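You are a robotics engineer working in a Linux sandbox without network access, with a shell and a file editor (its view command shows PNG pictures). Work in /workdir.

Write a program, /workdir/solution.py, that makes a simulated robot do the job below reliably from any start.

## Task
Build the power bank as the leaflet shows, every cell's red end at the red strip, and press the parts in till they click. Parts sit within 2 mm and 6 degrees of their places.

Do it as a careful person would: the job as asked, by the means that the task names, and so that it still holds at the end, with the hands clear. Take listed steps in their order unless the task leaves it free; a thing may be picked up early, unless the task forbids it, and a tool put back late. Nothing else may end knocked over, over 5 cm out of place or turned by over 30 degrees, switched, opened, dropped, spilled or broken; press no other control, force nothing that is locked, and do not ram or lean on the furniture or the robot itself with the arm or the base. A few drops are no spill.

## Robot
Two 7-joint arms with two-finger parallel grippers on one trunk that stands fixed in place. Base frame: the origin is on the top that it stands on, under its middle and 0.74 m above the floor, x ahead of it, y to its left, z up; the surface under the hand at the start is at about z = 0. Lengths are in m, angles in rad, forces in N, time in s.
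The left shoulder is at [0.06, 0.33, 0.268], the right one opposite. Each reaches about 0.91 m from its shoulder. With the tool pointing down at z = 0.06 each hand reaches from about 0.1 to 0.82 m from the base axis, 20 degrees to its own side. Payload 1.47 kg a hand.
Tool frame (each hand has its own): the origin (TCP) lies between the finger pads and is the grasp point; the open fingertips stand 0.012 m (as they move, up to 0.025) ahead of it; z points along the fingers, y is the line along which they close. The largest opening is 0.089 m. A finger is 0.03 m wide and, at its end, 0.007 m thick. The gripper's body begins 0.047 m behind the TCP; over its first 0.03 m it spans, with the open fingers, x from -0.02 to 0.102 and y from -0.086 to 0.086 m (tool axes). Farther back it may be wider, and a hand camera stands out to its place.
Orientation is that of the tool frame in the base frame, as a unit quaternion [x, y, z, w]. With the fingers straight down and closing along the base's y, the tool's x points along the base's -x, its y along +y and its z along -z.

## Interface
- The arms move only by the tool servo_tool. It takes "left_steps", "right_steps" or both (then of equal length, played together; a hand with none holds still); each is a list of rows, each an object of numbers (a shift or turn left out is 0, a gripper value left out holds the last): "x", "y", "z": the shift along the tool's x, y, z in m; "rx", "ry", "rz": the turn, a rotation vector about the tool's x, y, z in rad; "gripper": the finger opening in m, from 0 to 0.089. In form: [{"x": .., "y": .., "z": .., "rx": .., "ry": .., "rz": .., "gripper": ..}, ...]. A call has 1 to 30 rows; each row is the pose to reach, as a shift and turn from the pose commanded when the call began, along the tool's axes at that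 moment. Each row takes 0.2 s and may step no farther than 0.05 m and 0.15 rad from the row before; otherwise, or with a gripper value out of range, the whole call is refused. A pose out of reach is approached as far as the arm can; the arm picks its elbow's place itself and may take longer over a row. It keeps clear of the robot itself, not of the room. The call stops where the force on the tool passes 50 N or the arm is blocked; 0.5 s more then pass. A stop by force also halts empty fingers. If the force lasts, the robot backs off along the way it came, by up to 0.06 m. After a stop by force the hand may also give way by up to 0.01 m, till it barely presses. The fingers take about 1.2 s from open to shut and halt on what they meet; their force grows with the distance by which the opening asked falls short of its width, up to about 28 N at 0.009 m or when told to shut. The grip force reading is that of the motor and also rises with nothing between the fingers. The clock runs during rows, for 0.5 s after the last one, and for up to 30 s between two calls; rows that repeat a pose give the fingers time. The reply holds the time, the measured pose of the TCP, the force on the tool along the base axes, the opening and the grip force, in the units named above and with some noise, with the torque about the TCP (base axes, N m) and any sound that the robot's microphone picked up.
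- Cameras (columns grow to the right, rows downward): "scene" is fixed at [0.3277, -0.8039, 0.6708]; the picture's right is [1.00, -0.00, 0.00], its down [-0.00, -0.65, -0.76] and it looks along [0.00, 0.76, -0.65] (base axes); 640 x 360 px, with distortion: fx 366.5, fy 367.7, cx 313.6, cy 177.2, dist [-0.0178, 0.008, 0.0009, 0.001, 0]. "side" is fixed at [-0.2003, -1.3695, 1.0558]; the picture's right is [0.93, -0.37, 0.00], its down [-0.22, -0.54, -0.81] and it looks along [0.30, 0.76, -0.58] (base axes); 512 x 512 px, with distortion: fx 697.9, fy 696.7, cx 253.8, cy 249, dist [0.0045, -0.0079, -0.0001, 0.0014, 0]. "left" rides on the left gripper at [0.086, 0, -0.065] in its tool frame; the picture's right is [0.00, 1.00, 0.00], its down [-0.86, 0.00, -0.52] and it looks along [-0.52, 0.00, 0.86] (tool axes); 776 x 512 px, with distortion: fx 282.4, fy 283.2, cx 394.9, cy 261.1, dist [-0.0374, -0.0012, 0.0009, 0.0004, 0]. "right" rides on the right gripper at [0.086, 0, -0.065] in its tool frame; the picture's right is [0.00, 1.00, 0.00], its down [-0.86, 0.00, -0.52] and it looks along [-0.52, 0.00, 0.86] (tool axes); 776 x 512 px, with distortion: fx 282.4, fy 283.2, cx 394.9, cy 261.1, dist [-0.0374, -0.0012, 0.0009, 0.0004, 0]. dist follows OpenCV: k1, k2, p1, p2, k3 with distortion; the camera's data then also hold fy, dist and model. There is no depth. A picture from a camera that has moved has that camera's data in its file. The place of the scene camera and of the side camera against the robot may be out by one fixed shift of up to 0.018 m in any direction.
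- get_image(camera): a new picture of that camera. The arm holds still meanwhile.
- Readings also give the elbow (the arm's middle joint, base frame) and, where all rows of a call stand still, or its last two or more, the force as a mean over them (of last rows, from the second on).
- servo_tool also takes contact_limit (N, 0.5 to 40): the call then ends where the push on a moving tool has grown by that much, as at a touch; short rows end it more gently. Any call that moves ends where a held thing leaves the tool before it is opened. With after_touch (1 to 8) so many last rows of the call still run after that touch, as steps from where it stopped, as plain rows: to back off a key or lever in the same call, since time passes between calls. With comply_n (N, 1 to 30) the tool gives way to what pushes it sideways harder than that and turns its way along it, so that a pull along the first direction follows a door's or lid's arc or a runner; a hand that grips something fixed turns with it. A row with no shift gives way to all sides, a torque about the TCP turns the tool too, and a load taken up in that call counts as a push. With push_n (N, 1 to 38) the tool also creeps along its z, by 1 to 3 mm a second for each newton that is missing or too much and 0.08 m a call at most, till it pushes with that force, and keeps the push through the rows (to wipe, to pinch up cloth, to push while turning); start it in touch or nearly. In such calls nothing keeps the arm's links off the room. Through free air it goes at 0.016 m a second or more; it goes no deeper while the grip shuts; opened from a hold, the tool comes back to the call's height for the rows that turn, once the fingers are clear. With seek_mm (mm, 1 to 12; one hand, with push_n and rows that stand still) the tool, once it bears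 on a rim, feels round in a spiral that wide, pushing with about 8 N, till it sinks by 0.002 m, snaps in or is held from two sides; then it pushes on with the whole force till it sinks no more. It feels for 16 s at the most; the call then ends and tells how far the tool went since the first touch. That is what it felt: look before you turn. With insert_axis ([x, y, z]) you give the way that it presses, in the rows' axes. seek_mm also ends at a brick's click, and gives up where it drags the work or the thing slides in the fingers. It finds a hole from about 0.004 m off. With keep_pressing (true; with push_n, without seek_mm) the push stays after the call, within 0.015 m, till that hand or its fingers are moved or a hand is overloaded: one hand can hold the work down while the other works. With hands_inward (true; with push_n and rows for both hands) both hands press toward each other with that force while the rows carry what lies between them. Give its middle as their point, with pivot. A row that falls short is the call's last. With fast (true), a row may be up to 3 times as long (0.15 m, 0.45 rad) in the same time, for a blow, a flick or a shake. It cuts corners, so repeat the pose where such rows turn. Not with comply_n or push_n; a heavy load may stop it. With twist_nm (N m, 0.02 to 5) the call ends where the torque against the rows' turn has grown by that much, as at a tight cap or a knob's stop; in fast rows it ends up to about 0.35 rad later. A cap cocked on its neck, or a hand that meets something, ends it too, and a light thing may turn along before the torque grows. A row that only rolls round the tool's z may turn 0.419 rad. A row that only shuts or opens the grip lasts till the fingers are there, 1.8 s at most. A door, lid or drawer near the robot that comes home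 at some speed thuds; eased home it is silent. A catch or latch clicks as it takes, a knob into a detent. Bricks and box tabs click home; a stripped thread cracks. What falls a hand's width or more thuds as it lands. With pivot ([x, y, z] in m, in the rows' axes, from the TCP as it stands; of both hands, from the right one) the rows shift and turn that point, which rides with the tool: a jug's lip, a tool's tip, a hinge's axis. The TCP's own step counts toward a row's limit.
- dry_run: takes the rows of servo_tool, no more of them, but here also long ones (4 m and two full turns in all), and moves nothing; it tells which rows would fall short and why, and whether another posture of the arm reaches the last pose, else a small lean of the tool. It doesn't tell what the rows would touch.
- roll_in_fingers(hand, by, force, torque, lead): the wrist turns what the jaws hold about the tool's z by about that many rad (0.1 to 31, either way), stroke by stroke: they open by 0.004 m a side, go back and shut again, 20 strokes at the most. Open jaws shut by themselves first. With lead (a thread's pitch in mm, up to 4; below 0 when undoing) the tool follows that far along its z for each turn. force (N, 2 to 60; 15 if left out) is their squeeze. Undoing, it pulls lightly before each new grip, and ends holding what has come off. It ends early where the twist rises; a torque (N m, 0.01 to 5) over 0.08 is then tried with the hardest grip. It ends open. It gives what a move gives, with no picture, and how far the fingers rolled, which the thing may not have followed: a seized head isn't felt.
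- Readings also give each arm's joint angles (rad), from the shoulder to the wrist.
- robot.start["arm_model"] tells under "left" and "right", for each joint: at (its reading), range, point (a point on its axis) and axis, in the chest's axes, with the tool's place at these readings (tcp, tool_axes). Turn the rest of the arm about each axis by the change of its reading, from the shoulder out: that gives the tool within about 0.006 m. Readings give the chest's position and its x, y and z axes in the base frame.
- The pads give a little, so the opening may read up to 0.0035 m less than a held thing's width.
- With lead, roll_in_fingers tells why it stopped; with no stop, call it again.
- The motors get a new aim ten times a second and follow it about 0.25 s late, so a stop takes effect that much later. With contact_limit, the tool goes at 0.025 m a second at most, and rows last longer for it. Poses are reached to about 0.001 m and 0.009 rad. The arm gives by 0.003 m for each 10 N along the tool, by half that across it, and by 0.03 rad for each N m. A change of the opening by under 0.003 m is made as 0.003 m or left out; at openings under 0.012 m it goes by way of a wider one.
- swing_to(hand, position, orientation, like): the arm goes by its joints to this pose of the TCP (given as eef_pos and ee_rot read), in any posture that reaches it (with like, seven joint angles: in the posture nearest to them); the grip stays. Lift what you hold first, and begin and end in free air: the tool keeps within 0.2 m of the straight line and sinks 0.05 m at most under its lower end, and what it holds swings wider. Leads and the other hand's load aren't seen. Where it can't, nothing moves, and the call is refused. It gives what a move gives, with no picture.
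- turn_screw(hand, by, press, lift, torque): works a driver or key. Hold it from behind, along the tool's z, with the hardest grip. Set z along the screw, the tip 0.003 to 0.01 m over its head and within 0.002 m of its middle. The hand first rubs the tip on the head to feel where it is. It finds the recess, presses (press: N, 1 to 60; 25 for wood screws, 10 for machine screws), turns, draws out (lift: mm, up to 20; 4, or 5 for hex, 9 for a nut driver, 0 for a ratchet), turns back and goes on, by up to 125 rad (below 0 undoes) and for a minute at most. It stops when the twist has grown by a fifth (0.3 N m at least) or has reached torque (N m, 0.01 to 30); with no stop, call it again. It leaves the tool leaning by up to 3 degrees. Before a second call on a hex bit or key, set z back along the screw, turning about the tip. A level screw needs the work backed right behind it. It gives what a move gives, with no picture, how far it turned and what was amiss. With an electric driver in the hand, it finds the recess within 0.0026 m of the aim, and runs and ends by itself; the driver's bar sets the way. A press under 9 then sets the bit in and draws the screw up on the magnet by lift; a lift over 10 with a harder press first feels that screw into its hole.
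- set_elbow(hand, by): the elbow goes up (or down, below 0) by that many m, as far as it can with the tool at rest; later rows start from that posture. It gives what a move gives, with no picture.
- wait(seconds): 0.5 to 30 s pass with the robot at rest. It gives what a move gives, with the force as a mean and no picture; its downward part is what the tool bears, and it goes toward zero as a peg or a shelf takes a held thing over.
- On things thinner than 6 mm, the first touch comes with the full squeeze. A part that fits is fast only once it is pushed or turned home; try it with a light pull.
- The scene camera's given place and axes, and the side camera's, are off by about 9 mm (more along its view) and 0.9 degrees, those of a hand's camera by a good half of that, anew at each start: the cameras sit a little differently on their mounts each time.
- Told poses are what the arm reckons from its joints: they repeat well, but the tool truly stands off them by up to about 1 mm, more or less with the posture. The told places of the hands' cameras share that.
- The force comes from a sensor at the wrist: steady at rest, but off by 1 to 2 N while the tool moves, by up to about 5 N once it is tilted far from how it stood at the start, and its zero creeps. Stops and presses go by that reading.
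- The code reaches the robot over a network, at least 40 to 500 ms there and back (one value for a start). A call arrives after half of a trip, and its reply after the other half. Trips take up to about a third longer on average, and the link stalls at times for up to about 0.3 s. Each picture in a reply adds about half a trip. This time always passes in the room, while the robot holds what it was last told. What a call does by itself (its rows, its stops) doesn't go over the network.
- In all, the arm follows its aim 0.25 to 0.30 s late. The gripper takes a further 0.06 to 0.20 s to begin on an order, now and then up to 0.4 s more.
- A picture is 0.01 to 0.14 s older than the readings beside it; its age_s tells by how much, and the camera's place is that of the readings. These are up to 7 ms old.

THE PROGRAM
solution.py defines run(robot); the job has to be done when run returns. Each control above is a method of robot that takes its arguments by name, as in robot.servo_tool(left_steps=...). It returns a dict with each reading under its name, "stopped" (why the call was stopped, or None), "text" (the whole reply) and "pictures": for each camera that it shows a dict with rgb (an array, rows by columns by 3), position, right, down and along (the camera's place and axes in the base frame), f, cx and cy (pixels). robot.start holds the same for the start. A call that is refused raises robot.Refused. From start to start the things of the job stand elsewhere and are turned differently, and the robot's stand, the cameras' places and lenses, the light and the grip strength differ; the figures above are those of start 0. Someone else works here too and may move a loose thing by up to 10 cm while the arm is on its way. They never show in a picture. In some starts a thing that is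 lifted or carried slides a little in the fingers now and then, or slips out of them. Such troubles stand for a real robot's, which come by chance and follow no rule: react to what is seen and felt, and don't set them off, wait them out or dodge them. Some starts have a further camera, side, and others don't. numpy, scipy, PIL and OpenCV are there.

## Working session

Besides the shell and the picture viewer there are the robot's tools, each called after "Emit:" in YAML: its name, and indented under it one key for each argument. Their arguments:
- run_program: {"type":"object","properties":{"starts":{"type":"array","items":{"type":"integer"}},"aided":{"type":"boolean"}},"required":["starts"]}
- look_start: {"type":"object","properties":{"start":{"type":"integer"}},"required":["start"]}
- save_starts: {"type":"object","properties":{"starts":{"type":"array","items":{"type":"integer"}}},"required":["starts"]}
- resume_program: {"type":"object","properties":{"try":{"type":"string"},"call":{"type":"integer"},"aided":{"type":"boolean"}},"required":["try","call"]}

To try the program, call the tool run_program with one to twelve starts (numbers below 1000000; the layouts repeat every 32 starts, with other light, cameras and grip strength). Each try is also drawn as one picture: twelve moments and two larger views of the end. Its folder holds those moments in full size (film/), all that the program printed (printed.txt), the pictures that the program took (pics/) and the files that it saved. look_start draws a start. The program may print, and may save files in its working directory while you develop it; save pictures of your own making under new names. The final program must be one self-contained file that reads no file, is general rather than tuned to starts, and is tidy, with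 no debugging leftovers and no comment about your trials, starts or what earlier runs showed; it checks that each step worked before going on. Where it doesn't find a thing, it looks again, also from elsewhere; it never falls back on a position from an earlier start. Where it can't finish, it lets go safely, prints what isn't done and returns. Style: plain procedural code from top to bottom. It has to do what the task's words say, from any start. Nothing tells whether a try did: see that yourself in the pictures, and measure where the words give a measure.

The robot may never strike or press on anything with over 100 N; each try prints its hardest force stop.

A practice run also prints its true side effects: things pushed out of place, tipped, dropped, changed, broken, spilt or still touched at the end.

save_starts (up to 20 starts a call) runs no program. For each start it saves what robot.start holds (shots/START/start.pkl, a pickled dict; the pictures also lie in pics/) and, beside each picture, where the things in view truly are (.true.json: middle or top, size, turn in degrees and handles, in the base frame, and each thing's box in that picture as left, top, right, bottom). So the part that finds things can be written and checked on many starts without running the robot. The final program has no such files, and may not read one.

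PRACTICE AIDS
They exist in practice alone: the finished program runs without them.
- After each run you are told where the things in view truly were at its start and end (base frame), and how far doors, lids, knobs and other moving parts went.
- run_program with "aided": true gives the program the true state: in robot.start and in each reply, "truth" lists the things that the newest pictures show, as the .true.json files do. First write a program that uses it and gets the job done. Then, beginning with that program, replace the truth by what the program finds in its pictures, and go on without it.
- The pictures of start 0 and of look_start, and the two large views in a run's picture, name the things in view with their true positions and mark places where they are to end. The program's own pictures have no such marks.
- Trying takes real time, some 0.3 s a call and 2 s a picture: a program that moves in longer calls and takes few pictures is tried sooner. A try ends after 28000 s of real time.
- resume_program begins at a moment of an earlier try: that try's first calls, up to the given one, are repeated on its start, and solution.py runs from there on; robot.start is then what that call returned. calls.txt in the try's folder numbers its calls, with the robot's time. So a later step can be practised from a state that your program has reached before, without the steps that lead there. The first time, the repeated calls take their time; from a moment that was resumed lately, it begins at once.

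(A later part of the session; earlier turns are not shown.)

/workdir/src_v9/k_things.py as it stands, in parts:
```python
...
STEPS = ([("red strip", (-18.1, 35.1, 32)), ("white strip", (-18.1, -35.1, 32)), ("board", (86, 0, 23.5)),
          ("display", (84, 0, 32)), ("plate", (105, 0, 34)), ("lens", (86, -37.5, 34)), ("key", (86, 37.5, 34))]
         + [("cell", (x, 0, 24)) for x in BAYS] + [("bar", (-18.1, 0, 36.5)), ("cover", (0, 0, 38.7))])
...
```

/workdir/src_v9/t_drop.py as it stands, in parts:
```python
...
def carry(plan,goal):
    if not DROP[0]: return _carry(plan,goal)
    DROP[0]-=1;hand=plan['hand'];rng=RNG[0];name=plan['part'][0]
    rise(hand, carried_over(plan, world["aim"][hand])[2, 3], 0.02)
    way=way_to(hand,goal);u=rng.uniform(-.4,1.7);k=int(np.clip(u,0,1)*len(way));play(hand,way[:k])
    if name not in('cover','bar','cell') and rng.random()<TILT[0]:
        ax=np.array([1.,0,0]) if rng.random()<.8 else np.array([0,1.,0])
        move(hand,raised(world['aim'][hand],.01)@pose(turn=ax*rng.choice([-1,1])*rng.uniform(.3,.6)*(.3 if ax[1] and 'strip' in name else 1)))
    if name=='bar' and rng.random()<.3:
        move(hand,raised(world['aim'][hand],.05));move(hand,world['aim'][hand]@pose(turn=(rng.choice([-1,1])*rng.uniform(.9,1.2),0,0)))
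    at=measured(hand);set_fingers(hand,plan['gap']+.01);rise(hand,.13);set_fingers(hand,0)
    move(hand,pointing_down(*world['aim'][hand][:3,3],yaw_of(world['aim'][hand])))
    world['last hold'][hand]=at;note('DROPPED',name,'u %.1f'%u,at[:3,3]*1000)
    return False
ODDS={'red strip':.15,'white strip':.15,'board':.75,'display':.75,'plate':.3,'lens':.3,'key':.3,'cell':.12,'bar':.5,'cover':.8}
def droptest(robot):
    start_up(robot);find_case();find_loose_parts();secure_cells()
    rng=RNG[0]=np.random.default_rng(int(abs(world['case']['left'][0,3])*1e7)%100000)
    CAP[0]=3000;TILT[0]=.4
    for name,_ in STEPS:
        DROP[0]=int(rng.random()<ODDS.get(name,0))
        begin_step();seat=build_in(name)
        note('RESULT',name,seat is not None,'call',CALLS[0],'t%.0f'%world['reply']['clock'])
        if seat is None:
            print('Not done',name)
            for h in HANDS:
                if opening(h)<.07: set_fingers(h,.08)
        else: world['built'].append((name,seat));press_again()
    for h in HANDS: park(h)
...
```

```bash
cd /workdir && cat src/g_plan.py src/k_things.py
```

```text
# ---------------------------------------------------------------- choosing a grasp

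GRIPPER_BODY = np.r_[corners([0.105], (-0.03, 0.03), [-0.05]), corners((-0.02, 0.02), (-0.065, 0.065), [-0.047])]
FINGER_PLAY = 0.006
# The room left between the part and each open finger, with its drawback.
PLAYS = [(FINGER_PLAY, 0), (0.004, 1), (0.0022, 3)]


def lowest_fingertip(tool, width):
    outer = width / 2 + FINGER_PLAY + 0.007
    return apply(tool, corners((-0.015, 0.015), (-outer, outer), [tip_reach(width)]))[:, 2].min()


def tip_offset(hand, tool):
    return apply(tool, (0, 0, 0.025))[:2] - SHOULDER[hand]


def least_radius(hand, tool):
    """About how near to the arm's foot the fingertips get with the tool turned like this."""
    _, _, _, twist, _, lean_in = to_polar(hand, tool, 0)
    return 0.165 - 0.15 * lean_in + 0.03 * max(-np.cos(twist), 0)


def awkwardness(hand, tool, margin=0.0):
    """0 where the arm reaches the pose with ease, more where it may not, infinite where it is not to try."""
    radius = np.linalg.norm(tip_offset(hand, tool))
    short, body = least_radius(hand, tool) + margin - radius, apply(tool, GRIPPER_BODY)
    by_trunk = np.linalg.norm(body[:, :2], axis=1).min() < 0.06
    to_other_arm = np.linalg.norm(body[:, :2] - SHOULDER[other_hand(hand)], axis=1).min()
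    if short > 0.06 or radius > 0.72 or by_trunk or to_other_arm < 0.045 or posture_for(hand, [tool]) is None:
        return np.inf
    into_leaflet = -(to_leaflet(body) + 0.4 * body[:, 2]).min()
    return (max(short, 0) / 0.01 + max(short - margin - 0.008, 0) / 0.0016 + max(radius - 0.5, 0) / 0.1
            + max(into_leaflet, 0) / 0.005 + 8 * (to_other_arm < 0.15) + 0.2 * (not suits(hand, tool, 0)))


def obstacles(part):
    """Points on the case and on the other things near this part."""
    points = []
    for (x0, x1, y0, y1, top), side in itertools.product(CASE_BLOCKS, (-1, 1)):
        half = np.array([x1 - x0, y1 - y0]) / 2
        block = grid(flat((x0 + x1) / 2, side * (y0 + y1) / 2, top, 0), half, min(*half, 4))
        points.append(apply(world["case"]["left"], block * MM))
    others = [other for other in known_things() if other is not part]
    for name, place in others:
        thing = THINGS[name]
        top = grid(np.eye(4), thing["half size"], min(4, *thing["half size"]))
        if name == "cell":
            top[..., 2] = np.sqrt(np.maximum(CELL_RADIUS ** 2 - top[..., 0] ** 2, 0))
            points.append(apply(place, top * MM))
        else:
            points += [apply(place, (top + (0, 0, height)) * MM) for height in (0, -thing["depth"])]
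        if name == "cover":
            points.append(apply(place, grid(flat(0, 0, thing["peak"], 0), (44, 8), 4) * MM))
    in_use = {name: flat(*place[:2, 3], 0, yaw_of(place)) for name, place in others if "holder" in THINGS[name]}
    for name, place in {**in_use, **world["holders"]}.items():
        half, centre, top = THINGS[name]["holder"]
        points += [apply(place, grid(flat(*np.multiply(centre, side), top, 0), half, 2) * MM) for side in (-1, 1)]
    points = np.concatenate([some.reshape(-1, 3) for some in points])
    return np.r_[points[np.linalg.norm(points - part[1][:3, 3], axis=1) < 0.2], [(0, 0, -1)]]


def clearance(tool, width, points, play=FINGER_PLAY):
    """How far the points are from the room that the open fingers and the gripper's body sweep on their way in."""
    x, y, z = apply(inverse(tool), points).T
    behind = tip_reach(width) - z
    fingers = np.max([np.abs(x) - 0.015, np.abs(y) - width / 2 - play - 0.0075 - 0.15 * behind, -behind], axis=0)
    body = np.max([np.abs(x - 0.041) - 0.063, np.abs(y) - 0.07, z + 0.045], axis=0)
    return min(fingers.min(), body.min())


def crowding(tool, width, points):
    """The cost of the things in the fingers' way, the room left in mm, and the play that makes the best of it."""
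    choices = []
    for play, drawback in PLAYS:
        room = clearance(tool, width, points, play) / MM
        choices.append((drawback + 1.5 * max(2 - room, 0) + 3 * max(-room, 0), room, play))
        if room > 2:
            break
    return min(choices)


def usual_holds(name):
    """The part's own grips from above, also slid along the fingers and leant."""
    thing, holds = THINGS[name], []
    for heading, width, depth, rim, drawback in thing["grips"]:
        by_ends = name == "cell" and heading == ALONG_X
        slides = (0, -7, 7) if by_ends else (0, -12, 12, -22, 22) if name == "cell" else (0,)
        pitches = (0,) if by_ends or max(thing["half size"]) > 40 else (0, -8, 8, -16, 16, -23, 23)
        spins = (0, -8, 8, -16, 16, -23, 23) if name == "cell" else (0,)
        for flip, slide, pitch, spin in itertools.product((0, np.pi), slides, pitches, spins):
            tips = pointing_down(thing.get("grip shift", 0) * MM * (heading == ALONG_X), 0, -depth * MM, heading + flip)
            grasp = tips @ pose((slide * MM, 0, 0), (0, np.radians(pitch), 0)) @ pose((0, 0, -tip_reach(width * MM)))
            holds.append({"cost": drawback + (abs(pitch) + abs(spin)) / 12 + abs(slide) / 15, "grasp": grasp,
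                          "spin": np.radians(spin), "width": width * MM, "rim": None if pitch and rim == 0 else rim,
                          "thin": depth > thing["depth"] - 2})
    return holds


def other_holds(name):
    """Grips across any two faces of a part, from any side."""
    half, holds = np.array([*THINGS[name]["half size"], THINGS[name]["depth"] / 2]), []
    for across, inward, beside in itertools.permutations(range(3)):
        reach = half[beside]
        slides = [0] + [0.5 * reach, 0.75 * reach, reach + 6, reach + 11.5] * int(reach > 3)
        bites = [6, 3.5] if half[inward] > 3.5 else [2 * half[inward] - 0.7]
        for side, flip, slide, bite in itertools.product((-1, 1), (-1, 1), {*slides, *np.negative(slides)}, bites):
            grasp, width, overlap = np.eye(4), 2 * half[across] * MM, reach + 15 - abs(slide)
            grasp[:3, 1], grasp[:3, 2] = flip * np.eye(3)[across], side * np.eye(3)[inward]
            grasp[:3, 0] = np.cross(grasp[:3, 1], grasp[:3, 2])
            from_middle = apply(grasp, (slide, 0, bite - half[inward] - tip_reach(width) / MM))
            grasp[:3, 3] = (from_middle - (0, 0, half[2])) * MM
            cost = 3 + abs(slide) / 40 + (overlap < 10) + 2 * (overlap < 5) + (bite < bites[0])
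            if width < 0.06:
                holds.append({"cost": cost, "grasp": grasp, "spin": 0, "width": width, "rim": None,
                              "thin": len(bites) == 1})
    return holds


def level_holds(name, place):
    """Grips from straight above for a part that leans on something."""
    half, holds = np.array([*THINGS[name]["half size"], THINGS[name]["depth"] / 2]) * MM, []
    points = box_corners(name, place)
    for across in np.flatnonzero((np.abs(place[2, :3]) < 0.3) & (half < 0.03)):
        width, heading = 2 * half[across], np.arctan2(place[1, across], place[0, across])
        for flip, slide, bite in itertools.product((-1, 1), (0, -8, 8, -14, 14), (9, 6, 3.5)):
            tips = pointing_down(*points[:, :2].mean(0), points[:, 2].max() - bite * MM, heading + flip * np.pi / 2)
            lean = np.cross(tips[:3, 1], place[:3, across]) * np.sign(tips[:3, 1] @ place[:3, across])
            tool = tips @ pose(turn=lean @ tips[:3, :3]) @ pose((slide * MM, 0, -tip_reach(width)))
            holds.append({"cost": 11 + abs(slide) / 8 - bite / 4, "grasp": inverse(place) @ tool, "spin": 0,
                          "width": width, "rim": None, "thin": False, "second": (9, None)})
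    return holds


def holds_for(name):
    if name not in world["holds"]:
        holds = usual_holds(name) + ([] if name in ("cell", "cover") else other_holds(name))
        world["holds"][name] = sorted(holds, key=lambda hold: hold["cost"])
    return world["holds"][name]


def from_above(hold):
    return hold["grasp"][2, 2] < -0.8


def gripper_points(hold):
    inner, tip = hold["width"] / 2, tip_reach(hold["width"])
    fingers = corners(np.linspace(-0.015, 0.015, 7), (-inner - 0.008, -inner, inner, inner + 0.008),
                      tip - np.arange(0, 0.07, 0.005))
    body = corners(np.linspace(-0.03, 0.112, 7), np.linspace(-0.09, 0.09, 7), (-0.04, -0.08, -0.12))
    return apply(hold["grasp"], np.r_[fingers, body])


def second_hold(name, first):
    """The cost of the best hold from above for the other hand while this one lasts, and that hold or None."""
    if "second" not in first:
        first["second"] = (9, None)
        for hold in holds_for(name):
            if hold["grasp"][2, 2] < -0.999 and hold["cost"] < first["second"][0]:
                room = min(clearance(one["grasp"], one["width"], gripper_points(other))
                           for one, other in ((hold, first), (first, hold)))
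                cost = hold["cost"] + max(4 - room / MM, 0)
                if room > 0.9 * MM and cost < first["second"][0]:
                    first["second"] = (cost, hold)
    return first["second"]


def was_refused(hand, posture, tool):
    return any((hand, posture) == refusal[:2] and distance(tool, refusal[2]) < 0.025 for refusal in world["refused"])


def misses_like(tool):
    """How often the fingers have failed to get a hold just like this."""
    tips = apply(tool, (0, 0, 0.025))
    return sum(np.linalg.norm(tips - apply(other, (0, 0, 0.025))) < 5 * MM and abs(tool[:3, 1] @ other[:3, 1]) > 0.9
               for other in world["missed"])


def hover_over(hand, tool, back):
    """The pose from which the camera sees the grasp in mid-picture, moved off the arm's foot if need be."""
    hover = tool @ pose((0, 0, -back))
    out = tip_offset(hand, hover)
    short = max(least_radius(hand, hover) + 0.02, 0.19) - np.linalg.norm(out)
    return pose(np.r_[out / np.linalg.norm(out) * max(short, 0), 0]) @ hover


def plans_with(hand, part, hold, tool, seat):
    """The ways for this arm to take the part with this tool pose: straight to its seat, or to set it down first."""
    name, place = part
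    hover = hover_over(hand, tool, 0.12 if name == "cover" else 0.085)
    seated = world["case"][hand] @ seat @ hold["grasp"]
    fits_in = hold["rim"] is not None and (upright(place) or max(THINGS[name]["half size"]) > 28)
    for posture in (0, 1, -1):
        if all(suits(hand, spot, posture) for spot in (tool, hover)) and not was_refused(hand, posture, tool):
            detour = awkwardness(hand, seated) if fits_in and suits(hand, seated, posture) else np.inf
            direct = detour < 6 and not was_refused(hand, posture, seated)
            cost = (detour if direct else 6) + 0.5 * (posture != world["posture"][hand]) + 0.05 * abs(posture)
            yield {"cost": cost + 4 * (posture != 0 and not from_above(hold)), "hand": hand, "posture": posture,
                   "part": part, "hold": hold, "tool": tool, "hover": hover, "seated": seated, "direct": direct,
                   "held": inverse(hold["grasp"])}


def grasps_of(part):
    """The holds that suit the way in which the part lies, the simplest first: each with its cost and its tool pose."""
    name, place = part
    ground = np.clip(box_corners(*part)[:, 2].min(), 0, 4 * MM)
    leaning = np.abs(place[2, :3]).max() < 0.97 and name not in ("cell", "cover")
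    for hold in sorted(holds_for(name) + (level_holds(name, place) if leaning else []), key=lambda hold: hold["cost"]):
        tool = place @ pose(turn=(0, hold["spin"], 0)) @ hold["grasp"]
        too_low = ground + MM - lowest_fingertip(tool, hold["width"])
        wanted = hold["rim"] is None or not world["only aside"]
        if wanted and tool[2, 2] < -0.75 and too_low < (5 if hold["thin"] else 2) * MM:
            yield hold, hold["cost"] + max(too_low / MM - 2, 0) + 8 * misses_like(tool), raised(tool, max(too_low, 0))


def choose_grasp(name, seat, earlier, loyalty):
    """The best part, hand and hold to fill this seat; a part that has fallen comes first, then the earlier choice."""
    best = {"cost": np.inf}
    for part in [part for part in world["loose"] if part[0] == name]:
        others, located = obstacles(part), part is world["located"]
        for hold, cost, tool in grasps_of(part):
            if hold["cost"] + 20 * (not located) >= best["cost"]:
                break
            crowded, room, play = crowding(tool, hold["width"], others)
            cost += crowded + (15 * (world["unmeasured"] and hold["width"] < 18 * MM) if located else 20)
            if not from_above(hold) and cost < best["cost"]:
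                cost += second_hold(name, hold)[0]
            for hand in HANDS:
                changed = earlier is not None and (hand != earlier["hand"] or distance(tool, earlier["tool"]) > 0.03)
                effort = cost + 0.3 * min(distance(world["aim"][hand], tool) / 0.15, 3) + loyalty * changed
                effort += awkwardness(hand, tool) if effort < best["cost"] else 0
                for plan in plans_with(hand, part, hold, tool, seat) if effort < best["cost"] else ():
                    plan.update(cost=plan["cost"] + effort, room=room, gap=hold["width"] + 2 * play)
                    best = min(best, plan, key=lambda plan: plan["cost"])
    return best if best["cost"] < np.inf else None


def footprint_of(part):
    """The frame, level with the part's underside, and the half size of the smallest rectangle round it from above."""
    box = box_corners(*part)
    middle, size, angle = cv2.minAreaRect(box[:, :2].astype(np.float32) * 1000)
    return flat(*np.multiply(middle, MM), box[:, 2].min(), np.radians(angle)), np.multiply(size, MM / 2)


def way_out(part):
    """The shift over free ground after which the fingers get round the part best."""
    (frame, half), points = footprint_of(part), obstacles(part)
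    points = np.r_[points[points[:, 2] > frame[2, 3] - 3 * MM], [(0, 0, -1)]]
    props = points[points[:, 2] > frame[2, 3] + 2.5 * MM]
    walls = points[points[:, 2] > box_corners(*part)[:, 2].mean() + 2.5 * MM]
    overlap = lambda some, shift: (half - np.abs(apply(inverse(frame), some - shift)[:, :2])).min(1).max(initial=0) / MM
    grasps, choices = list(grasps_of(part))[:60], []
    for angle in yaw_of(frame) + np.arange(16) * np.pi / 8:
        for length in range(8, 70, 6):
            shift = np.array([np.cos(angle), np.sin(angle), 0]) * length * MM
            blocked = overlap(walls, shift) - overlap(walls, 0) > 1.5
            costs = [hold["cost"] + 1.5 * max(6 - clearance(pose(shift) @ tool, hold["width"], points) / MM, 0)
                     for hold, _, tool in grasps]
            choices.append((min(costs) + 0.04 * length + 3 * overlap(props, shift) + 50 * blocked, shift))
            if blocked:
                break
    return min(choices, key=lambda choice: choice[0])[1]


def place_to_press(plan):
    """The pose in which the shut fingers bear on the top of the part, as clear of other things as can be."""
    (frame, half), points, choices = footprint_of(plan["part"]), obstacles(plan["part"]), []
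    height = box_corners(*plan["part"])[:, 2].max() - frame[2, 3] + tip_reach(0)
    for spot in corners(*[np.linspace(-1, 1, 5) * min(size + 2 * MM, 0.05) for size in half], [height]):
        for turn in (0, np.pi / 2, -np.pi / 2):
            tool = pointing_down(*apply(frame, spot), yaw_of(plan["tool"]) + turn)
            if suits(plan["hand"], tool, plan["posture"]):
                cost = max(3 - clearance(tool, 0, points, 0) / MM, 0) + 0.5 * np.abs(spot[:2] / half).sum()
                choices.append((cost + 0.3 * abs(turn) + awkwardness(plan["hand"], tool), tool))
    return min(choices, key=lambda choice: choice[0], default=(0, plan["tool"]))[1]


def free_spots(plan, attitude, grounds, drawback):
    """Poses for setting the held part down on ground of these paints, the same way up as this one, the best first."""
    hand, name, step = plan["hand"], plan["part"][0], 0.006
    resting = pose((*-attitude[:2, 3], -box_corners(name, attitude)[:, 2].min())) @ attitude
    points = grid(flat(0.28, world["jig"][1][1, 3], 0, 0), (0.24, 0.54), step)
    bare = (paint_maps(world["survey"], points, grounds).sum(0) > 0.6) & on_bench(points, 0.02)
    for other, place in [world["jig"], *world["loose"], *world["holders"].items()]:
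        bare &= ~in_box(points, place, np.maximum(THINGS[other]["half size"], 15))
    room = cv2.distanceTransform(np.pad(bare, 1).astype(np.uint8), cv2.DIST_L2, 5)[1:-1, 1:-1] * step
    footprint, spots = grid(np.eye(4), THINGS[name]["half size"], min(THINGS[name]["half size"])) * MM, []
    for point in points[::4, ::4][room[::4, ::4] > 0.02]:
        for turn in (0, np.pi / 2, -np.pi / 2, np.pi):
            spot = flat(*point[:2], 0, 0.95 * turn) @ resting
            space = sample(room, (apply(spot, footprint) - points[0, 0])[..., :2] / step).min()
            tool = spot @ inverse(plan["held"])
            if space > 0.012 and np.linalg.norm(point) > 0.17 and suits(hand, tool, plan["posture"]):
                spots.append((drawback(tool) + max(0.04 - space, 0) / 0.005 + 0.4 * abs(turn), spot))
    return [spot for cost, spot in sorted(spots, key=lambda spot: spot[0]) if cost < np.inf]


def meeting_poses(plan, second):
    """Poses of both tools for handing the part over beyond the case, each hand from its own side, the best first."""
    giver, taker, name = plan["hand"], other_hand(plan["hand"]), plan["part"][0]
    grasps, centred = (inverse(plan["held"]), second["grasp"]), pose((0, 0, THINGS[name]["depth"] / 2 * MM))
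    onward = Rotation.align_vectors([(0, OUTER_SIDE[taker], 0)], [grasps[0][:3, 2] - grasps[1][:3, 2]])[0].as_rotvec()
    choices = []
    for roll, swivel in itertools.product(np.arange(16) * np.pi / 8, (0, -0.35, 0.35)):
        place = flat(world["front"] + 0.02, 0, 0, swivel) @ pose(turn=(0, roll, 0)) @ pose(turn=onward) @ centred
        bodies = np.concatenate([apply(place @ grasp, GRIPPER_BODY) for grasp in grasps] + [box_corners(name, place)])
        tools = [raised(place, 0.075 - bodies[:, 2].min()) @ grasp for grasp in grasps]
        none_upward = max(tool[2, 2] for tool in tools) < 0.1
        if none_upward and suits(giver, tools[0], plan["posture"]) and suits(taker, tools[1], 0):
            twists = [to_polar(hand, tool, 0)[3] for hand, tool in zip((giver, taker), tools)]
            choices.append((2 * (tools[0][2, 2] + tools[1][2, 2]) + abs(swivel) + 0.1 * np.square(twists).sum(), tools))
    return [tools for _, tools in sorted(choices, key=lambda choice: choice[0])]


# ---------------------------------------------------------------- the things

# Mixtures of red, green and blue in which a part stands out from what is round it.
TINTS = {"light": (1, 0, 0), "shade": (0, -1, 0), "red": (1, -1, 0), "orange": (1, 0, -1), "yellow": (0.5, 0.5, -1),
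         "purple": (0.5, -1, 0.5), "green": (-0.3, 1, -0.7), "not orange": (-1, 0, 1)}
CELL_RADIUS = 9.2
ALONG_X, ALONG_Y = 0.0, np.pi / 2

# Each thing's frame lies in the middle of its top face (a cell's on its axis); all sizes are in mm.
#   half size, depth, peak: its extent round, below and above the frame;  heights: where the frame may lie at rest
#   top view: painted patches (paint, half size, centre), later ones on top, to be seen that far "below" the frame
#   rims: rectangles (tint, half size, centre) of its top face that hold more of the tint than their surroundings
#   body: painted boxes; the first gives its outline, later ones lie on top, the last has its most telling paint
#   least score, least likeness: how well its top view or its body has to match;  telling: extra weight of that paint
#   alike: how many of ALIKE_TURNS leave its shape the same;  contacts: the side, along y, that has to face the cells
#   grips: (heading of the hand's camera, width, depth of the fingertips, height that they must keep in the case
#           or None where they don't fit into it, drawback)
#   holder: (half size, centre, top) of the stand that it comes on, alike on both sides
#   dip: how much it is tipped on its way in, so that one end finds its slot first
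#   slack: how far it may stop short of where it is let go, and still be in its seat
THINGS = {
    "jig": {
        "half size": (126, 57), "heights": [13], "grain": 3, "least score": 0.2,
        "top view": [("wood", (126, 57), (0, 0)), ("dark", (110, 42), (0, 0))]},
    "cover": {
        "half size": (110, 42), "depth": 15.5, "peak": 21.5, "heights": [20], "grain": 3, "least score": 0.4,
        "top view": [("orange", (110, 42), (0, 0)), ("", (45, 10), (0, 0)), ("", (9, 13.5), (83.5, 0))],
        "rims": [("orange", (110, 42), (0, 0)), ("not orange", (8.9, 13.9), (83.5, 0))],
        "body": [("orange", (110, 42, 7.75), (0, 0, -7.75)), ("", (45, 16, 0), (0, 0, 0)),
                 ("dark", (36, 7, 0), (0, 0, 21.5)), ("not orange", (8, 13, 0), (83.5, 0, 0)),
                 ("orange", (8, 13, 0), (-83.5, 0, 0))],
        "least likeness": 0.7, "grips": [(ALONG_X, 16, -7.5, 0, 0)], "slack": 2.8, "clicks": True},
    "bar": {
        "half size": (88, 9), "depth": 3, "heights": [17, 5], "grain": 2.5, "least score": 0.45,
        "top view": [("yellow", (88, 9), (0, 0))], "rims": [("yellow", (88, 9), (0, 0))],
        "body": [("yellow", (88, 9, 1.5), (0, 0, -1.5))], "least likeness": 0.7, "alike": 4,
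        "grips": [(ALONG_X, 18, 3.5, 34, 0)], "holder": ((65, 6), (0, 0), 14), "clicks": True},
    "cell": {
        "half size": (9.2, 32.5), "depth": 9.2, "peak": 8.7, "heights": [12], "grain": 2, "least score": 0.36,
        "top view": [("green", (9.2, 32.5), (0, 0)), ("red", (9.2, 4), (0, 28.5))],
        "body": [("green", (8.8, 32.5, 7), (0, 0, 0)), ("red", (8.8, 4, 7), (0, 28.5, 0)),
                 ("green", (8.8, 24, 7), (0, -4, 0))],
        "least likeness": 0.76, "clicks": True,
        "grips": [(ALONG_X, 65, 3, 33.5, 0), (ALONG_Y, 18.4, 2, None, 0), (ALONG_Y, 18, -2.2, None, 2)]},
    "red strip": {
        "half size": (85, 2), "depth": 17, "heights": [21], "grain": 2, "least score": 0.2,
        "top view": [("red", (85, 2), (0, 0))], "rims": [("red", (85, 2), (0, 0))],
        "body": [("red", (85, 2, 8.5), (0, 0, -8.5))], "least likeness": 0.62, "alike": 4, "contacts": -1,
        "grips": [(ALONG_X, 4, 6, 30.5, 0)], "holder": ((5, 5.5), (83, 0), 10), "dip": 0.02},
    "plate": {
        "half size": (1.5, 29), "depth": 19, "heights": [23], "grain": 2, "least score": 0.2,
        "top view": [("orange", (3, 29), (0, 0))], "below": 8, "rims": [("orange", (1.5, 29), (0, 0))],
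        "body": [("orange", (1.5, 29, 9.5), (0, 0, -9.5)), ("not orange", (1.5, 5.5, 2.4), (0, 13, -12.3)),
                 ("not orange", (1.5, 5.5, 2.4), (0, -13, -12.3)), ("orange", (1.5, 29, 3), (0, 0, -3))],
        "least likeness": 0.68, "alike": 2, "grips": [(ALONG_Y, 3, 7, 31.5, 0), (ALONG_X, 58, 6, None, 3)],
        "holder": ((5.5, 4), (0, 28), 10)},
    "key": {
        "half size": (10, 2), "depth": 19, "heights": [23], "grain": 1.5, "least score": 0.12,
        "top view": [("purple", (10, 3), (0, 0))], "below": 6, "rims": [("purple", (10, 2), (0, 0))],
        "body": [("purple", (10, 2, 9.5), (0, 0, -9.5))], "least likeness": 0.6, "alike": 8,
        "grips": [(ALONG_X, 4, 6, 31, 0), (ALONG_Y, 20, 6, None, 3)], "holder": ((4, 5.5), (9.5, 0), 10)},
    "board": {
        "half size": (14, 25), "depth": 8.5, "peak": 0.7, "heights": [22.5, 10], "grain": 1.5, "least score": 0.28,
        "top view": [("navy", (14, 25), (0, 0)), ("dark", (6, 16), (-7, 0)),
                     ("grey", (6.4, 6.5), (7.6, 12.9)), ("grey", (6.4, 6.5), (7.6, -12.9))],
        "rims": [("light", (6.4, 6.5), (7.6, 12.9)), ("light", (6.4, 6.5), (7.6, -12.9))],
        "body": [("navy", (14, 25, 0.8), (0, 0, -7.7)), ("", (6, 19, 2), (-7, 0, -5)),
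                 ("grey", (6.4, 6.5, 3.5), (7.6, 12.9, -3.5)), ("grey", (6.4, 6.5, 3.5), (7.6, -12.9, -3.5)),
                 ("navy", (14, 2, 0), (0, 23, -6.9))],
        "least likeness": 0.52, "grips": [(ALONG_X, 39, 4.5, 0, 0), (ALONG_Y, 28, 7.5, None, 1)],
        "holder": ((10, 20.5), (0, 0), 14), "slack": 2.3, "clicks": True},
    "display": {
        "half size": (9, 14), "depth": 8, "heights": [18, 10], "grain": 1.5, "least score": 0.3,
        "top view": [("grey", (9, 14), (0, 0)), ("dark", (7.5, 10.5), (0, 1.2)), ("green", (9, 2), (0, -12))],
        "rims": [("light", (9, 14), (0, 0)), ("shade", (7.5, 10.7), (0, 1.2)), ("green", (9, 2.3), (0, -11.8))],
        "body": [("white", (9, 14, 4), (0, 0, -4)), ("dark", (7.5, 10.5, 0), (0, 1.2, 0)),
                 ("green", (9, 2, 4), (0, -12, -4))],
        "least likeness": 0.69, "telling": 0.2, "grips": [(ALONG_X, 28, 4.8, 0, 0), (ALONG_Y, 18, 4.8, None, 0)],
        "grip shift": 4, "holder": ((6, 10), (0, 0), 10), "slack": 1.6, "clicks": True},
    "white strip": {
        "half size": (85, 2), "depth": 17, "heights": [21], "grain": 2, "least score": 0.18,
        "top view": [("white", (85, 2), (0, 0))], "rims": [("light", (85, 2), (0, 0))],
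        "body": [("white", (85, 2, 8.5), (0, 0, -8.5))], "least likeness": 0.62, "alike": 4, "contacts": 1,
        "grips": [(ALONG_X, 4, 6, 30.5, 0)], "holder": ((5, 5.5), (83, 0), 10), "dip": 0.02},
    "lens": {
        "half size": (10, 2), "depth": 19, "heights": [23], "grain": 1.5, "least score": 0.3,
        "top view": [("white", (10, 2), (0, 0))], "rims": [("light", (10, 2), (0, 0))],
        "body": [("white", (10, 2, 9.5), (0, 0, -9.5)), ("", (5.5, 2, 5.5), (0, 0, -9.5)),
                 ("yellow", (1.4, 2, 1.4), (0, 0, -9.5))],
        "least likeness": 0.63, "telling": 0.35, "alike": 8,
        "grips": [(ALONG_X, 4, 6, 31, 0), (ALONG_Y, 20, 6, None, 3)], "holder": ((4, 5.5), (9.5, 0), 10)},
}
ALIKE_TURNS = [pose(turn=(0, quarters * np.pi / 2, 0)) @ flat(0, 0, 0, yaw)
               for quarters in (0, 2, 1, -1) for yaw in (0, np.pi)]

# The leaflet's steps: each part with the place of its frame in the case's frame, in mm.
BAYS = [-93.0 + 21.4 * k for k in range(8)]
STEPS = ([("red strip", (-18.1, 35.1, 32)), ("white strip", (-18.1, -35.1, 32)), ("board", (86, 0, 23.5)),
          ("display", (84, 0, 32)), ("plate", (105, 0, 34)), ("lens", (86, -37.5, 34)), ("key", (86, 37.5, 34))]
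         + [("cell", (x, 0, 24)) for x in BAYS] + [("bar", (-18.1, 0, 36.5)), ("cover", (0, 0, 38.7))])

# The empty case in its jig, alike on both sides of its x axis: blocks (x from, x to, y from, y to, top) in mm.
CASE_BLOCKS = ([(-126, 126, 0, 57, 13), (-108, 108, 0, 40, 15), (-120, -92, 30, 51, 24), (92, 120, 30, 51, 24),
                (-108, 75, 37.5, 40, 30), (-108, -105, 0, 40, 30), (67.5, 70, 0, 40, 30), (-110, -104, 0, 13, 37),
                (66, 71, 0, 13, 37), (74, 78, 34, 41, 35), (94, 98, 34, 41, 35), (102, 108, 27, 32, 35)]
               + [(x + 9.7, x + 11.7, 0, 32, 25) for x in BAYS[:-1]])


def box_corners(name, place):
    thing = THINGS[name]
    x, y = thing["half size"]
    return apply(place, corners((-x, x), (-y, y), (-thing["depth"], CELL_RADIUS * (name == "cell"))) * MM)


def upright(place, within=0.07):
    return place[2, 2] > np.cos(within)


def turned(name, place, turn):
    """The part's pose after a turn about its middle."""
    middle = pose((0, 0, -THINGS[name]["depth"] / 2 * MM))
    return place @ middle @ turn @ inverse(middle)


def open_seats(name):
    seats = [pose(np.multiply(place, MM)) for part, place in STEPS if part == name]
    return [seat for seat in seats if not any(np.array_equal(seat, taken) for _, taken in world["built"])]


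def forget(part):
    world["loose"] = [other for other in world["loose"] if other is not part]


def to_leaflet(points):
    """How far the points are in front of where the leaflet may stand."""
    aside = np.abs(points[..., 1] - world["jig"][1][1, 3])
    return world["front"] + np.interp(aside, (0.15, 0.35, 0.45), (0.085, 0.2, 0.4)) - points[..., 0]


def on_bench(points, margin):
    return (np.abs(points[..., 1] - world["jig"][1][1, 3]) < 0.7 - margin) & (to_leaflet(points) > margin - 0.02)


def known_things():
    return world["loose"] + [(name, world["case"]["left"] @ seat) for name, seat in world["built"]]
```

```bash
cd /workdir && export OMP_NUM_THREADS=1 && python3 - <<'E'
s=open('src/t_drop.py').read()
s=s.replace("u=rng.uniform(-.4,1.7)","u=rng.uniform(-.4,.5)")
s=s.replace("ODDS={'red strip':.15,'white strip':.15,","ODDS={'red strip':.5,'white strip':1,")
s=s.replace("CAP[0]=3000;TILT[0]=.4","CAP[0]=1500;TILT[0]=.3")
s=s.replace("for name,_ in STEPS:","for name,_ in STEPS[:2]:")
open('src/t_drop2.py','w').write(s)
E
./mkd.sh t_drop2.py; python3 undef.py; cat dr.sh sumr.sh
```

```text
2088 ../solution.py
unused []
#!/bin/bash
# dr.sh run start name [lines] [skip]
awk -v n="$3" '$0 ~ "^plan "n {p=1} p{print} p&&$0 ~ "RESULT "n{exit}' runs/$1_start$2/notes.txt | grep -v "^  case\|look round LOST\|^  after\|^  still\|^  meeting" | awk '/^plan/{l=$0;next} {if(l){print l;l=""} print}' | sed 's/array//;s/  */ /g;s/plan [a-z ]* call/plan/;s/located [a-z ]* s0/loc s0/;s/(.true., (/true /;s/ lean.*//;s/stopped in row//;s/; the commanded.*//' | cut -c1-125 | tail -n +${5:-1} | head -${4:-40}
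#!/bin/bash
for d in runs/$1_start*; do echo "== $d printed: $(cat $d/printed.txt | tr '\n' ' ' | cut -c1-100) | snaps $(grep -o snap $d/log.txt | wc -l) pops $(grep -c 'pop' $d/log.txt) thuds $(grep -c thud $d/log.txt) left $(grep -c 'left the tool' $d/log.txt) LOST $(grep -c LOST $d/notes.txt) MISSED $(grep -c MISSED $d/notes.txt) placed $(grep -c placed $d/notes.txt) drag $(grep -c drag $d/notes.txt) handover $(grep -c handover $d/notes.txt) reach $(grep -c 'out of reach' $d/notes.txt) noreach $(grep -c 'no reach' $d/notes.txt)"; awk '/^plan/{n=$2" "$3} /LOST|MISSED|^!!|reversed|None/{print "     ",n,":",$0}' $d/notes.txt | sed 's/  */ /g' | cut -c1-${2:-130}; done
```

Emit:
run_program:
  starts: [144,112,80,48,16,145,146,147]
  aided: true

```text
start 144: the program ran to its end; ended at 376 s after 238 calls; force stops 0; side effects: none; picture: runs/055_start144/film.png
truly, at the start (base frame, m): red contact strip middle [0.485, 0.237, 0.013], turned -83.0 degrees; white contact strip middle [0.445, 0.232, 0.013], turned -83.0 degrees; orange port plate middle [0.212, -0.51, 0.014], turned -95.0 degrees; white torch lens middle [0.214, -0.405, 0.014], turned -95.0 degrees; purple key panel middle [0.21, -0.457, 0.014], turned -95.0 degrees; green round cell middle [0.331, 0.425, 0.009], turned -125.0 degrees; green round cell middle [0.317, 0.302, 0.014], turned 97.0 degrees; green round cell middle [0.078, 0.162, 0.009], turned 161.0 degrees; green round cell middle [0.312, 0.254, 0.016], turned 123.0 degrees; green round cell middle [0.33, 0.2, 0.014], turned 97.0 degrees; green round cell middle [0.176, 0.109, 0.009], turned -109.0 degrees; green round cell middle [0.244, -0.01, 0.009], turned 176.0 degrees; green round cell middle [0.185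, -0.003, 0.009], turned -135.0 degrees; blue socket board middle [0.223, -0.3, 0.02], turned -95.0 degrees; charge display middle [0.219, -0.355, 0.014], turned -95.0 degrees; yellow cell bar middle [0.277, -0.405, 0.016], turned -95.0 degrees
truly, at the end (base frame, m): red contact strip middle [0.355, -0.102, 0.024], turned -90.0 degrees; white contact strip middle [0.284, -0.102, 0.024], turned -90.0 degrees; orange port plate middle [0.212, -0.51, 0.014], turned -95.0 degrees; white torch lens middle [0.214, -0.405, 0.014], turned -95.0 degrees; purple key panel middle [0.21, -0.457, 0.014], turned -95.0 degrees; green round cell middle [0.331, 0.425, 0.009], turned -125.0 degrees; green round cell middle [0.319, 0.302, 0.014], turned 98.0 degrees; green round cell middle [0.078, 0.162, 0.009], turned 161.0 degrees; green round cell middle [0.315, 0.254, 0.016], turned 123.0 degrees; green round cell middle [0.333, 0.201, 0.014], turned 98.0 degrees; green round cell middle [0.176, 0.109, 0.009], turned -109.0 degrees; green round cell middle [0.244, -0.01, 0.009], turned 176.0 degrees; green round cell middle [0.185, -0.003, 0.009], turned -135.0 degrees; blue socket board middle [0.223, -0.3, 0.02], turned -95.0 degrees; charge display middle [0.219, -0.355, 0.014], turned -95.0 degrees; yellow cell bar middle [0.277, -0.405, 0.016], turned -95.0 degrees

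start 112: the program ran to its end; ended at 364 s after 213 calls; force stops 0; side effects: none; picture: runs/055_start112/film.png
truly, at the start (base frame, m): red contact strip middle [0.485, 0.237, 0.013], turned -83.0 degrees; white contact strip middle [0.445, 0.232, 0.013], turned -83.0 degrees; orange port plate middle [0.212, -0.51, 0.014], turned -95.0 degrees; white torch lens middle [0.214, -0.405, 0.014], turned -95.0 degrees; purple key panel middle [0.21, -0.457, 0.014], turned -95.0 degrees; green round cell middle [0.331, 0.425, 0.009], turned -125.0 degrees; green round cell middle [0.317, 0.302, 0.014], turned 97.0 degrees; green round cell middle [0.078, 0.162, 0.009], turned 161.0 degrees; green round cell middle [0.312, 0.254, 0.016], turned 123.0 degrees; green round cell middle [0.33, 0.2, 0.014], turned 97.0 degrees; green round cell middle [0.176, 0.109, 0.009], turned -109.0 degrees; green round cell middle [0.244, -0.01, 0.009], turned 176.0 degrees; green round cell middle [0.185, -0.003, 0.009], turned -135.0 degrees; blue socket board middle [0.223, -0.3, 0.02], turned -95.0 degrees; charge display middle [0.219, -0.355, 0.014], turned -95.0 degrees; yellow cell bar middle [0.277, -0.405, 0.016], turned -95.0 degrees
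truly, at the end (base frame, m): red contact strip middle [0.355, -0.102, 0.024], turned -90.0 degrees; white contact strip middle [0.285, -0.102, 0.024], turned -90.0 degrees; orange port plate middle [0.212, -0.51, 0.014], turned -95.0 degrees; white torch lens middle [0.214, -0.405, 0.014], turned -95.0 degrees; purple key panel middle [0.21, -0.457, 0.014], turned -95.0 degrees; green round cell middle [0.331, 0.425, 0.009], turned -125.0 degrees; green round cell middle [0.316, 0.301, 0.014], turned 97.0 degrees; green round cell middle [0.078, 0.162, 0.009], turned 161.0 degrees; green round cell middle [0.311, 0.253, 0.016], turned 123.0 degrees; green round cell middle [0.329, 0.2, 0.014], turned 97.0 degrees; green round cell middle [0.176, 0.109, 0.009], turned -109.0 degrees; green round cell middle [0.244, -0.01, 0.009], turned 176.0 degrees; green round cell middle [0.185, -0.003, 0.009], turned -135.0 degrees; blue socket board middle [0.223, -0.3, 0.02], turned -95.0 degrees; charge display middle [0.219, -0.355, 0.014], turned -95.0 degrees; yellow cell bar middle [0.277, -0.405, 0.016], turned -95.0 degrees

start 80: the program ran to its end; ended at 364 s after 212 calls; force stops 0; side effects: none; picture: runs/055_start80/film.png
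truly, at the start (base frame, m): red contact strip middle [0.485, 0.237, 0.013], turned -83.0 degrees; white contact strip middle [0.445, 0.232, 0.013], turned -83.0 degrees; orange port plate middle [0.212, -0.51, 0.014], turned -95.0 degrees; white torch lens middle [0.214, -0.405, 0.014], turned -95.0 degrees; purple key panel middle [0.21, -0.457, 0.014], turned -95.0 degrees; green round cell middle [0.331, 0.425, 0.009], turned -125.0 degrees; green round cell middle [0.317, 0.302, 0.014], turned 97.0 degrees; green round cell middle [0.078, 0.162, 0.009], turned 161.0 degrees; green round cell middle [0.312, 0.254, 0.016], turned 123.0 degrees; green round cell middle [0.33, 0.2, 0.014], turned 97.0 degrees; green round cell middle [0.176, 0.109, 0.009], turned -109.0 degrees; green round cell middle [0.244, -0.01, 0.009], turned 176.0 degrees; green round cell middle [0.185, -0.003, 0.009], turned -135.0 degrees; blue socket board middle [0.223, -0.3, 0.02], turned -95.0 degrees; charge display middle [0.219, -0.355, 0.014], turned -95.0 degrees; yellow cell bar middle [0.277, -0.405, 0.016], turned -95.0 degrees
truly, at the end (base frame, m): red contact strip middle [0.356, -0.102, 0.024], turned -90.0 degrees; white contact strip middle [0.285, -0.102, 0.024], turned -90.0 degrees; orange port plate middle [0.212, -0.51, 0.014], turned -95.0 degrees; white torch lens middle [0.214, -0.405, 0.014], turned -95.0 degrees; purple key panel middle [0.21, -0.457, 0.014], turned -95.0 degrees; green round cell middle [0.331, 0.425, 0.009], turned -125.0 degrees; green round cell middle [0.318, 0.302, 0.014], turned 97.0 degrees; green round cell middle [0.078, 0.162, 0.009], turned 161.0 degrees; green round cell middle [0.313, 0.254, 0.016], turned 123.0 degrees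; green round cell middle [0.33, 0.201, 0.014], turned 97.0 degrees; green round cell middle [0.176, 0.109, 0.009], turned -109.0 degrees; green round cell middle [0.244, -0.01, 0.009], turned 176.0 degrees; green round cell middle [0.185, -0.003, 0.009], turned -135.0 degrees; blue socket board middle [0.223, -0.3, 0.02], turned -95.0 degrees; charge display middle [0.219, -0.355, 0.014], turned -95.0 degrees; yellow cell bar middle [0.277, -0.405, 0.016], turned -95.0 degrees

start 48: the program ran to its end; ended at 364 s after 228 calls; force stops 0; side effects: none; picture: runs/055_start48/film.png
truly, at the start (base frame, m): red contact strip middle [0.485, 0.237, 0.013], turned -83.0 degrees; white contact strip middle [0.445, 0.232, 0.013], turned -83.0 degrees; orange port plate middle [0.212, -0.51, 0.014], turned -95.0 degrees; white torch lens middle [0.214, -0.405, 0.014], turned -95.0 degrees; purple key panel middle [0.21, -0.457, 0.014], turned -95.0 degrees; green round cell middle [0.331, 0.425, 0.009], turned -125.0 degrees; green round cell middle [0.317, 0.302, 0.014], turned 97.0 degrees; green round cell middle [0.078, 0.162, 0.009], turned 161.0 degrees; green round cell middle [0.312, 0.254, 0.016], turned 123.0 degrees; green round cell middle [0.33, 0.2, 0.014], turned 97.0 degrees; green round cell middle [0.176, 0.109, 0.009], turned -109.0 degrees; green round cell middle [0.244, -0.01, 0.009], turned 176.0 degrees; green round cell middle [0.185, -0.003, 0.009], turned -135.0 degrees; blue socket board middle [0.223, -0.3, 0.02], turned -95.0 degrees; charge display middle [0.219, -0.355, 0.014], turned -95.0 degrees; yellow cell bar middle [0.277, -0.405, 0.016], turned -95.0 degrees
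truly, at the end (base frame, m): red contact strip middle [0.355, -0.102, 0.024], turned -90.0 degrees; white contact strip middle [0.285, -0.102, 0.024], turned -90.0 degrees; orange port plate middle [0.212, -0.51, 0.014], turned -95.0 degrees; white torch lens middle [0.214, -0.405, 0.014], turned -95.0 degrees; purple key panel middle [0.21, -0.457, 0.014], turned -95.0 degrees; green round cell middle [0.331, 0.425, 0.009], turned -125.0 degrees; green round cell middle [0.318, 0.302, 0.014], turned 97.0 degrees; green round cell middle [0.078, 0.162, 0.009], turned 161.0 degrees; green round cell middle [0.313, 0.254, 0.016], turned 123.0 degrees; green round cell middle [0.33, 0.2, 0.014], turned 97.0 degrees; green round cell middle [0.176, 0.109, 0.009], turned -109.0 degrees; green round cell middle [0.244, -0.01, 0.009], turned 176.0 degrees; green round cell middle [0.185, -0.003, 0.009], turned -135.0 degrees; blue socket board middle [0.223, -0.3, 0.02], turned -95.0 degrees; charge display middle [0.219, -0.355, 0.014], turned -95.0 degrees; yellow cell bar middle [0.277, -0.405, 0.016], turned -95.0 degrees

start 16: the program ran to its end; ended at 351 s after 203 calls; force stops 0; side effects: none; picture: runs/055_start16/film.png
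truly, at the start (base frame, m): red contact strip middle [0.485, 0.237, 0.013], turned -83.0 degrees; white contact strip middle [0.445, 0.232, 0.013], turned -83.0 degrees; orange port plate middle [0.212, -0.51, 0.014], turned -95.0 degrees; white torch lens middle [0.214, -0.405, 0.014], turned -95.0 degrees; purple key panel middle [0.21, -0.457, 0.014], turned -95.0 degrees; green round cell middle [0.331, 0.425, 0.009], turned -125.0 degrees; green round cell middle [0.317, 0.302, 0.014], turned 97.0 degrees; green round cell middle [0.078, 0.162, 0.009], turned 161.0 degrees; green round cell middle [0.312, 0.254, 0.016], turned 123.0 degrees; green round cell middle [0.33, 0.2, 0.014], turned 97.0 degrees; green round cell middle [0.176, 0.109, 0.009], turned -109.0 degrees; green round cell middle [0.244, -0.01, 0.009], turned 176.0 degrees; green round cell middle [0.185, -0.003, 0.009], turned -135.0 degrees; blue socket board middle [0.223, -0.3, 0.02], turned -95.0 degrees; charge display middle [0.219, -0.355, 0.014], turned -95.0 degrees; yellow cell bar middle [0.277, -0.405, 0.016], turned -95.0 degrees
truly, at the end (base frame, m): red contact strip middle [0.355, -0.102, 0.024], turned -90.0 degrees; white contact strip middle [0.284, -0.102, 0.024], turned -90.0 degrees; orange port plate middle [0.212, -0.51, 0.014], turned -95.0 degrees; white torch lens middle [0.214, -0.405, 0.014], turned -95.0 degrees; purple key panel middle [0.21, -0.457, 0.014], turned -95.0 degrees; green round cell middle [0.331, 0.425, 0.009], turned -125.0 degrees; green round cell middle [0.317, 0.302, 0.014], turned 97.0 degrees; green round cell middle [0.078, 0.162, 0.009], turned 161.0 degrees; green round cell middle [0.312, 0.254, 0.016], turned 123.0 degrees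; green round cell middle [0.33, 0.2, 0.014], turned 97.0 degrees; green round cell middle [0.176, 0.109, 0.009], turned -109.0 degrees; green round cell middle [0.244, -0.01, 0.009], turned 176.0 degrees; green round cell middle [0.185, -0.003, 0.009], turned -135.0 degrees; blue socket board middle [0.223, -0.3, 0.02], turned -95.0 degrees; charge display middle [0.219, -0.355, 0.014], turned -95.0 degrees; yellow cell bar middle [0.277, -0.405, 0.016], turned -95.0 degrees

start 145: the program ran to its end; ended at 360 s after 215 calls; force stops 0; side effects: none; picture: runs/055_start145/film.png
truly, at the start (base frame, m): red contact strip middle [0.443, 0.08, 0.013], turned -90.0 degrees; white contact strip middle [0.403, 0.08, 0.013], turned -90.0 degrees; orange port plate middle [0.168, -0.657, 0.014], turned -98.0 degrees; white torch lens middle [0.175, -0.552, 0.014], turned -98.0 degrees; purple key panel middle [0.168, -0.604, 0.014], turned -98.0 degrees; green round cell middle [0.4, 0.309, 0.009], turned -61.0 degrees; green round cell middle [0.254, 0.241, 0.011], turned 30.0 degrees; green round cell middle [0.353, 0.165, 0.013], turned 14.0 degrees; green round cell middle [0.285, 0.097, 0.014], turned -90.0 degrees; green round cell middle [0.285, 0.063, 0.014], turned 90.0 degrees; green round cell middle [0.275, -0.003, 0.015], turned 108.0 degrees; green round cell middle [0.149, 0.065, 0.009], turned 26.0 degrees; green round cell middle [0.285, -0.039, 0.014], turned -90.0 degrees; blue socket board middle [0.19, -0.448, 0.02], turned -98.0 degrees; charge display middle [0.182, -0.503, 0.014], turned -98.0 degrees; yellow cell bar middle [0.239, -0.556, 0.016], turned -98.0 degrees
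truly, at the end (base frame, m): red contact strip middle [0.355, -0.201, 0.024], turned -90.0 degrees; white contact strip middle [0.285, -0.202, 0.024], turned -90.0 degrees; orange port plate middle [0.168, -0.657, 0.014], turned -98.0 degrees; white torch lens middle [0.175, -0.552, 0.014], turned -98.0 degrees; purple key panel middle [0.168, -0.604, 0.014], turned -98.0 degrees; green round cell middle [0.4, 0.309, 0.009], turned -61.0 degrees; green round cell middle [0.254, 0.241, 0.011], turned 30.0 degrees; green round cell middle [0.353, 0.165, 0.013], turned 14.0 degrees; green round cell middle [0.285, 0.097, 0.014], turned -90.0 degrees; green round cell middle [0.285, 0.063, 0.014], turned 90.0 degrees; green round cell middle [0.275, -0.003, 0.015], turned 108.0 degrees; green round cell middle [0.149, 0.065, 0.009], turned 26.0 degrees; green round cell middle [0.285, -0.039, 0.014], turned -90.0 degrees; blue socket board middle [0.19, -0.448, 0.02], turned -98.0 degrees; charge display middle [0.182, -0.503, 0.014], turned -98.0 degrees; yellow cell bar middle [0.239, -0.556, 0.016], turned -98.0 degrees

start 146: the program ran to its end; ended at 353 s after 217 calls; force stops 0; side effects: none; picture: runs/055_start146/film.png
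truly, at the start (base frame, m): red contact strip middle [0.469, 0.157, 0.013], turned -96.0 degrees; white contact strip middle [0.43, 0.161, 0.013], turned -96.0 degrees; orange port plate middle [0.202, -0.534, 0.014], turned -87.0 degrees; white torch lens middle [0.189, -0.429, 0.014], turned -87.0 degrees; purple key panel middle [0.192, -0.481, 0.014], turned -87.0 degrees; green round cell middle [0.343, 0.371, 0.009], turned 126.0 degrees; green round cell middle [0.321, 0.258, 0.014], turned 84.0 degrees; green round cell middle [0.131, 0.184, 0.009], turned 121.0 degrees; green round cell middle [0.314, 0.19, 0.014], turned -96.0 degrees; green round cell middle [0.37, 0.171, 0.013], turned 2.0 degrees; green round cell middle [0.307, 0.123, 0.014], turned -96.0 degrees; green round cell middle [0.308, 0.04, 0.015], turned -18.0 degrees; green round cell middle [0.399, 0.015, 0.009], turned -96.0 degrees; blue socket board middle [0.183, -0.325, 0.02], turned -87.0 degrees; charge display middle [0.186, -0.379, 0.014], turned -87.0 degrees; yellow cell bar middle [0.251, -0.421, 0.016], turned -87.0 degrees
truly, at the end (base frame, m): red contact strip middle [0.355, -0.102, 0.024], turned -90.0 degrees; white contact strip middle [0.285, -0.102, 0.024], turned -90.0 degrees; orange port plate middle [0.202, -0.534, 0.014], turned -87.0 degrees; white torch lens middle [0.189, -0.429, 0.014], turned -87.0 degrees; purple key panel middle [0.192, -0.481, 0.014], turned -87.0 degrees; green round cell middle [0.343, 0.371, 0.009], turned 126.0 degrees; green round cell middle [0.322, 0.258, 0.014], turned 84.0 degrees; green round cell middle [0.131, 0.184, 0.009], turned 121.0 degrees; green round cell middle [0.315, 0.19, 0.014], turned -96.0 degrees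; green round cell middle [0.384, 0.25, 0.013], turned 0.0 degrees; green round cell middle [0.308, 0.123, 0.014], turned -96.0 degrees; green round cell middle [0.309, 0.04, 0.015], turned -17.0 degrees; green round cell middle [0.399, 0.015, 0.009], turned -97.0 degrees; blue socket board middle [0.183, -0.325, 0.02], turned -87.0 degrees; charge display middle [0.186, -0.379, 0.014], turned -87.0 degrees; yellow cell bar middle [0.251, -0.421, 0.016], turned -87.0 degrees

start 147: the program ran to its end; ended at 406 s after 247 calls; force stops 0; side effects: none; picture: runs/055_start147/film.png
truly, at the start (base frame, m): red contact strip middle [0.451, 0.29, 0.013], turned -90.0 degrees; white contact strip middle [0.411, 0.29, 0.013], turned -90.0 degrees; orange port plate middle [0.194, -0.432, 0.014], turned -115.0 degrees; white torch lens middle [0.232, -0.334, 0.014], turned -115.0 degrees; purple key panel middle [0.21, -0.381, 0.014], turned -115.0 degrees; green round cell middle [0.174, 0.413, 0.009], turned 35.0 degrees; green round cell middle [0.292, 0.375, 0.014], turned 90.0 degrees; green round cell middle [0.292, 0.341, 0.014], turned -90.0 degrees; green round cell middle [0.336, 0.298, 0.013], turned 107.0 degrees; green round cell middle [0.165, 0.347, 0.009], turned 139.0 degrees; green round cell middle [0.098, 0.135, 0.009], turned 32.0 degrees; green round cell middle [0.347, 0.184, 0.013], turned -54.0 degrees; green round cell middle [0.2, 0.098, 0.009], turned -119.0 degrees; blue socket board middle [0.277, -0.239, 0.02], turned -115.0 degrees; charge display middle [0.253, -0.289, 0.014], turned -115.0 degrees; yellow cell bar middle [0.291, -0.356, 0.016], turned -115.0 degrees
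truly, at the end (base frame, m): red contact strip middle [0.355, -0.001, 0.024], turned -90.0 degrees; white contact strip middle [0.285, -0.001, 0.024], turned -90.0 degrees; orange port plate middle [0.194, -0.432, 0.014], turned -115.0 degrees; white torch lens middle [0.232, -0.334, 0.014], turned -115.0 degrees; purple key panel middle [0.21, -0.381, 0.014], turned -115.0 degrees; green round cell middle [0.174, 0.413, 0.009], turned 35.0 degrees; green round cell middle [0.293, 0.375, 0.014], turned 90.0 degrees; green round cell middle [0.293, 0.341, 0.014], turned -90.0 degrees; green round cell middle [0.336, 0.298, 0.013], turned 107.0 degrees; green round cell middle [0.165, 0.347, 0.009], turned 139.0 degrees; green round cell middle [0.098, 0.135, 0.009], turned 32.0 degrees; green round cell middle [0.347, 0.184, 0.013], turned -53.0 degrees; green round cell middle [0.2, 0.098, 0.009], turned -119.0 degrees; blue socket board middle [0.277, -0.239, 0.02], turned -115.0 degrees; charge display middle [0.253, -0.289, 0.014], turned -115.0 degrees; yellow cell bar middle [0.291, -0.356, 0.016], turned -115.0 degrees
```

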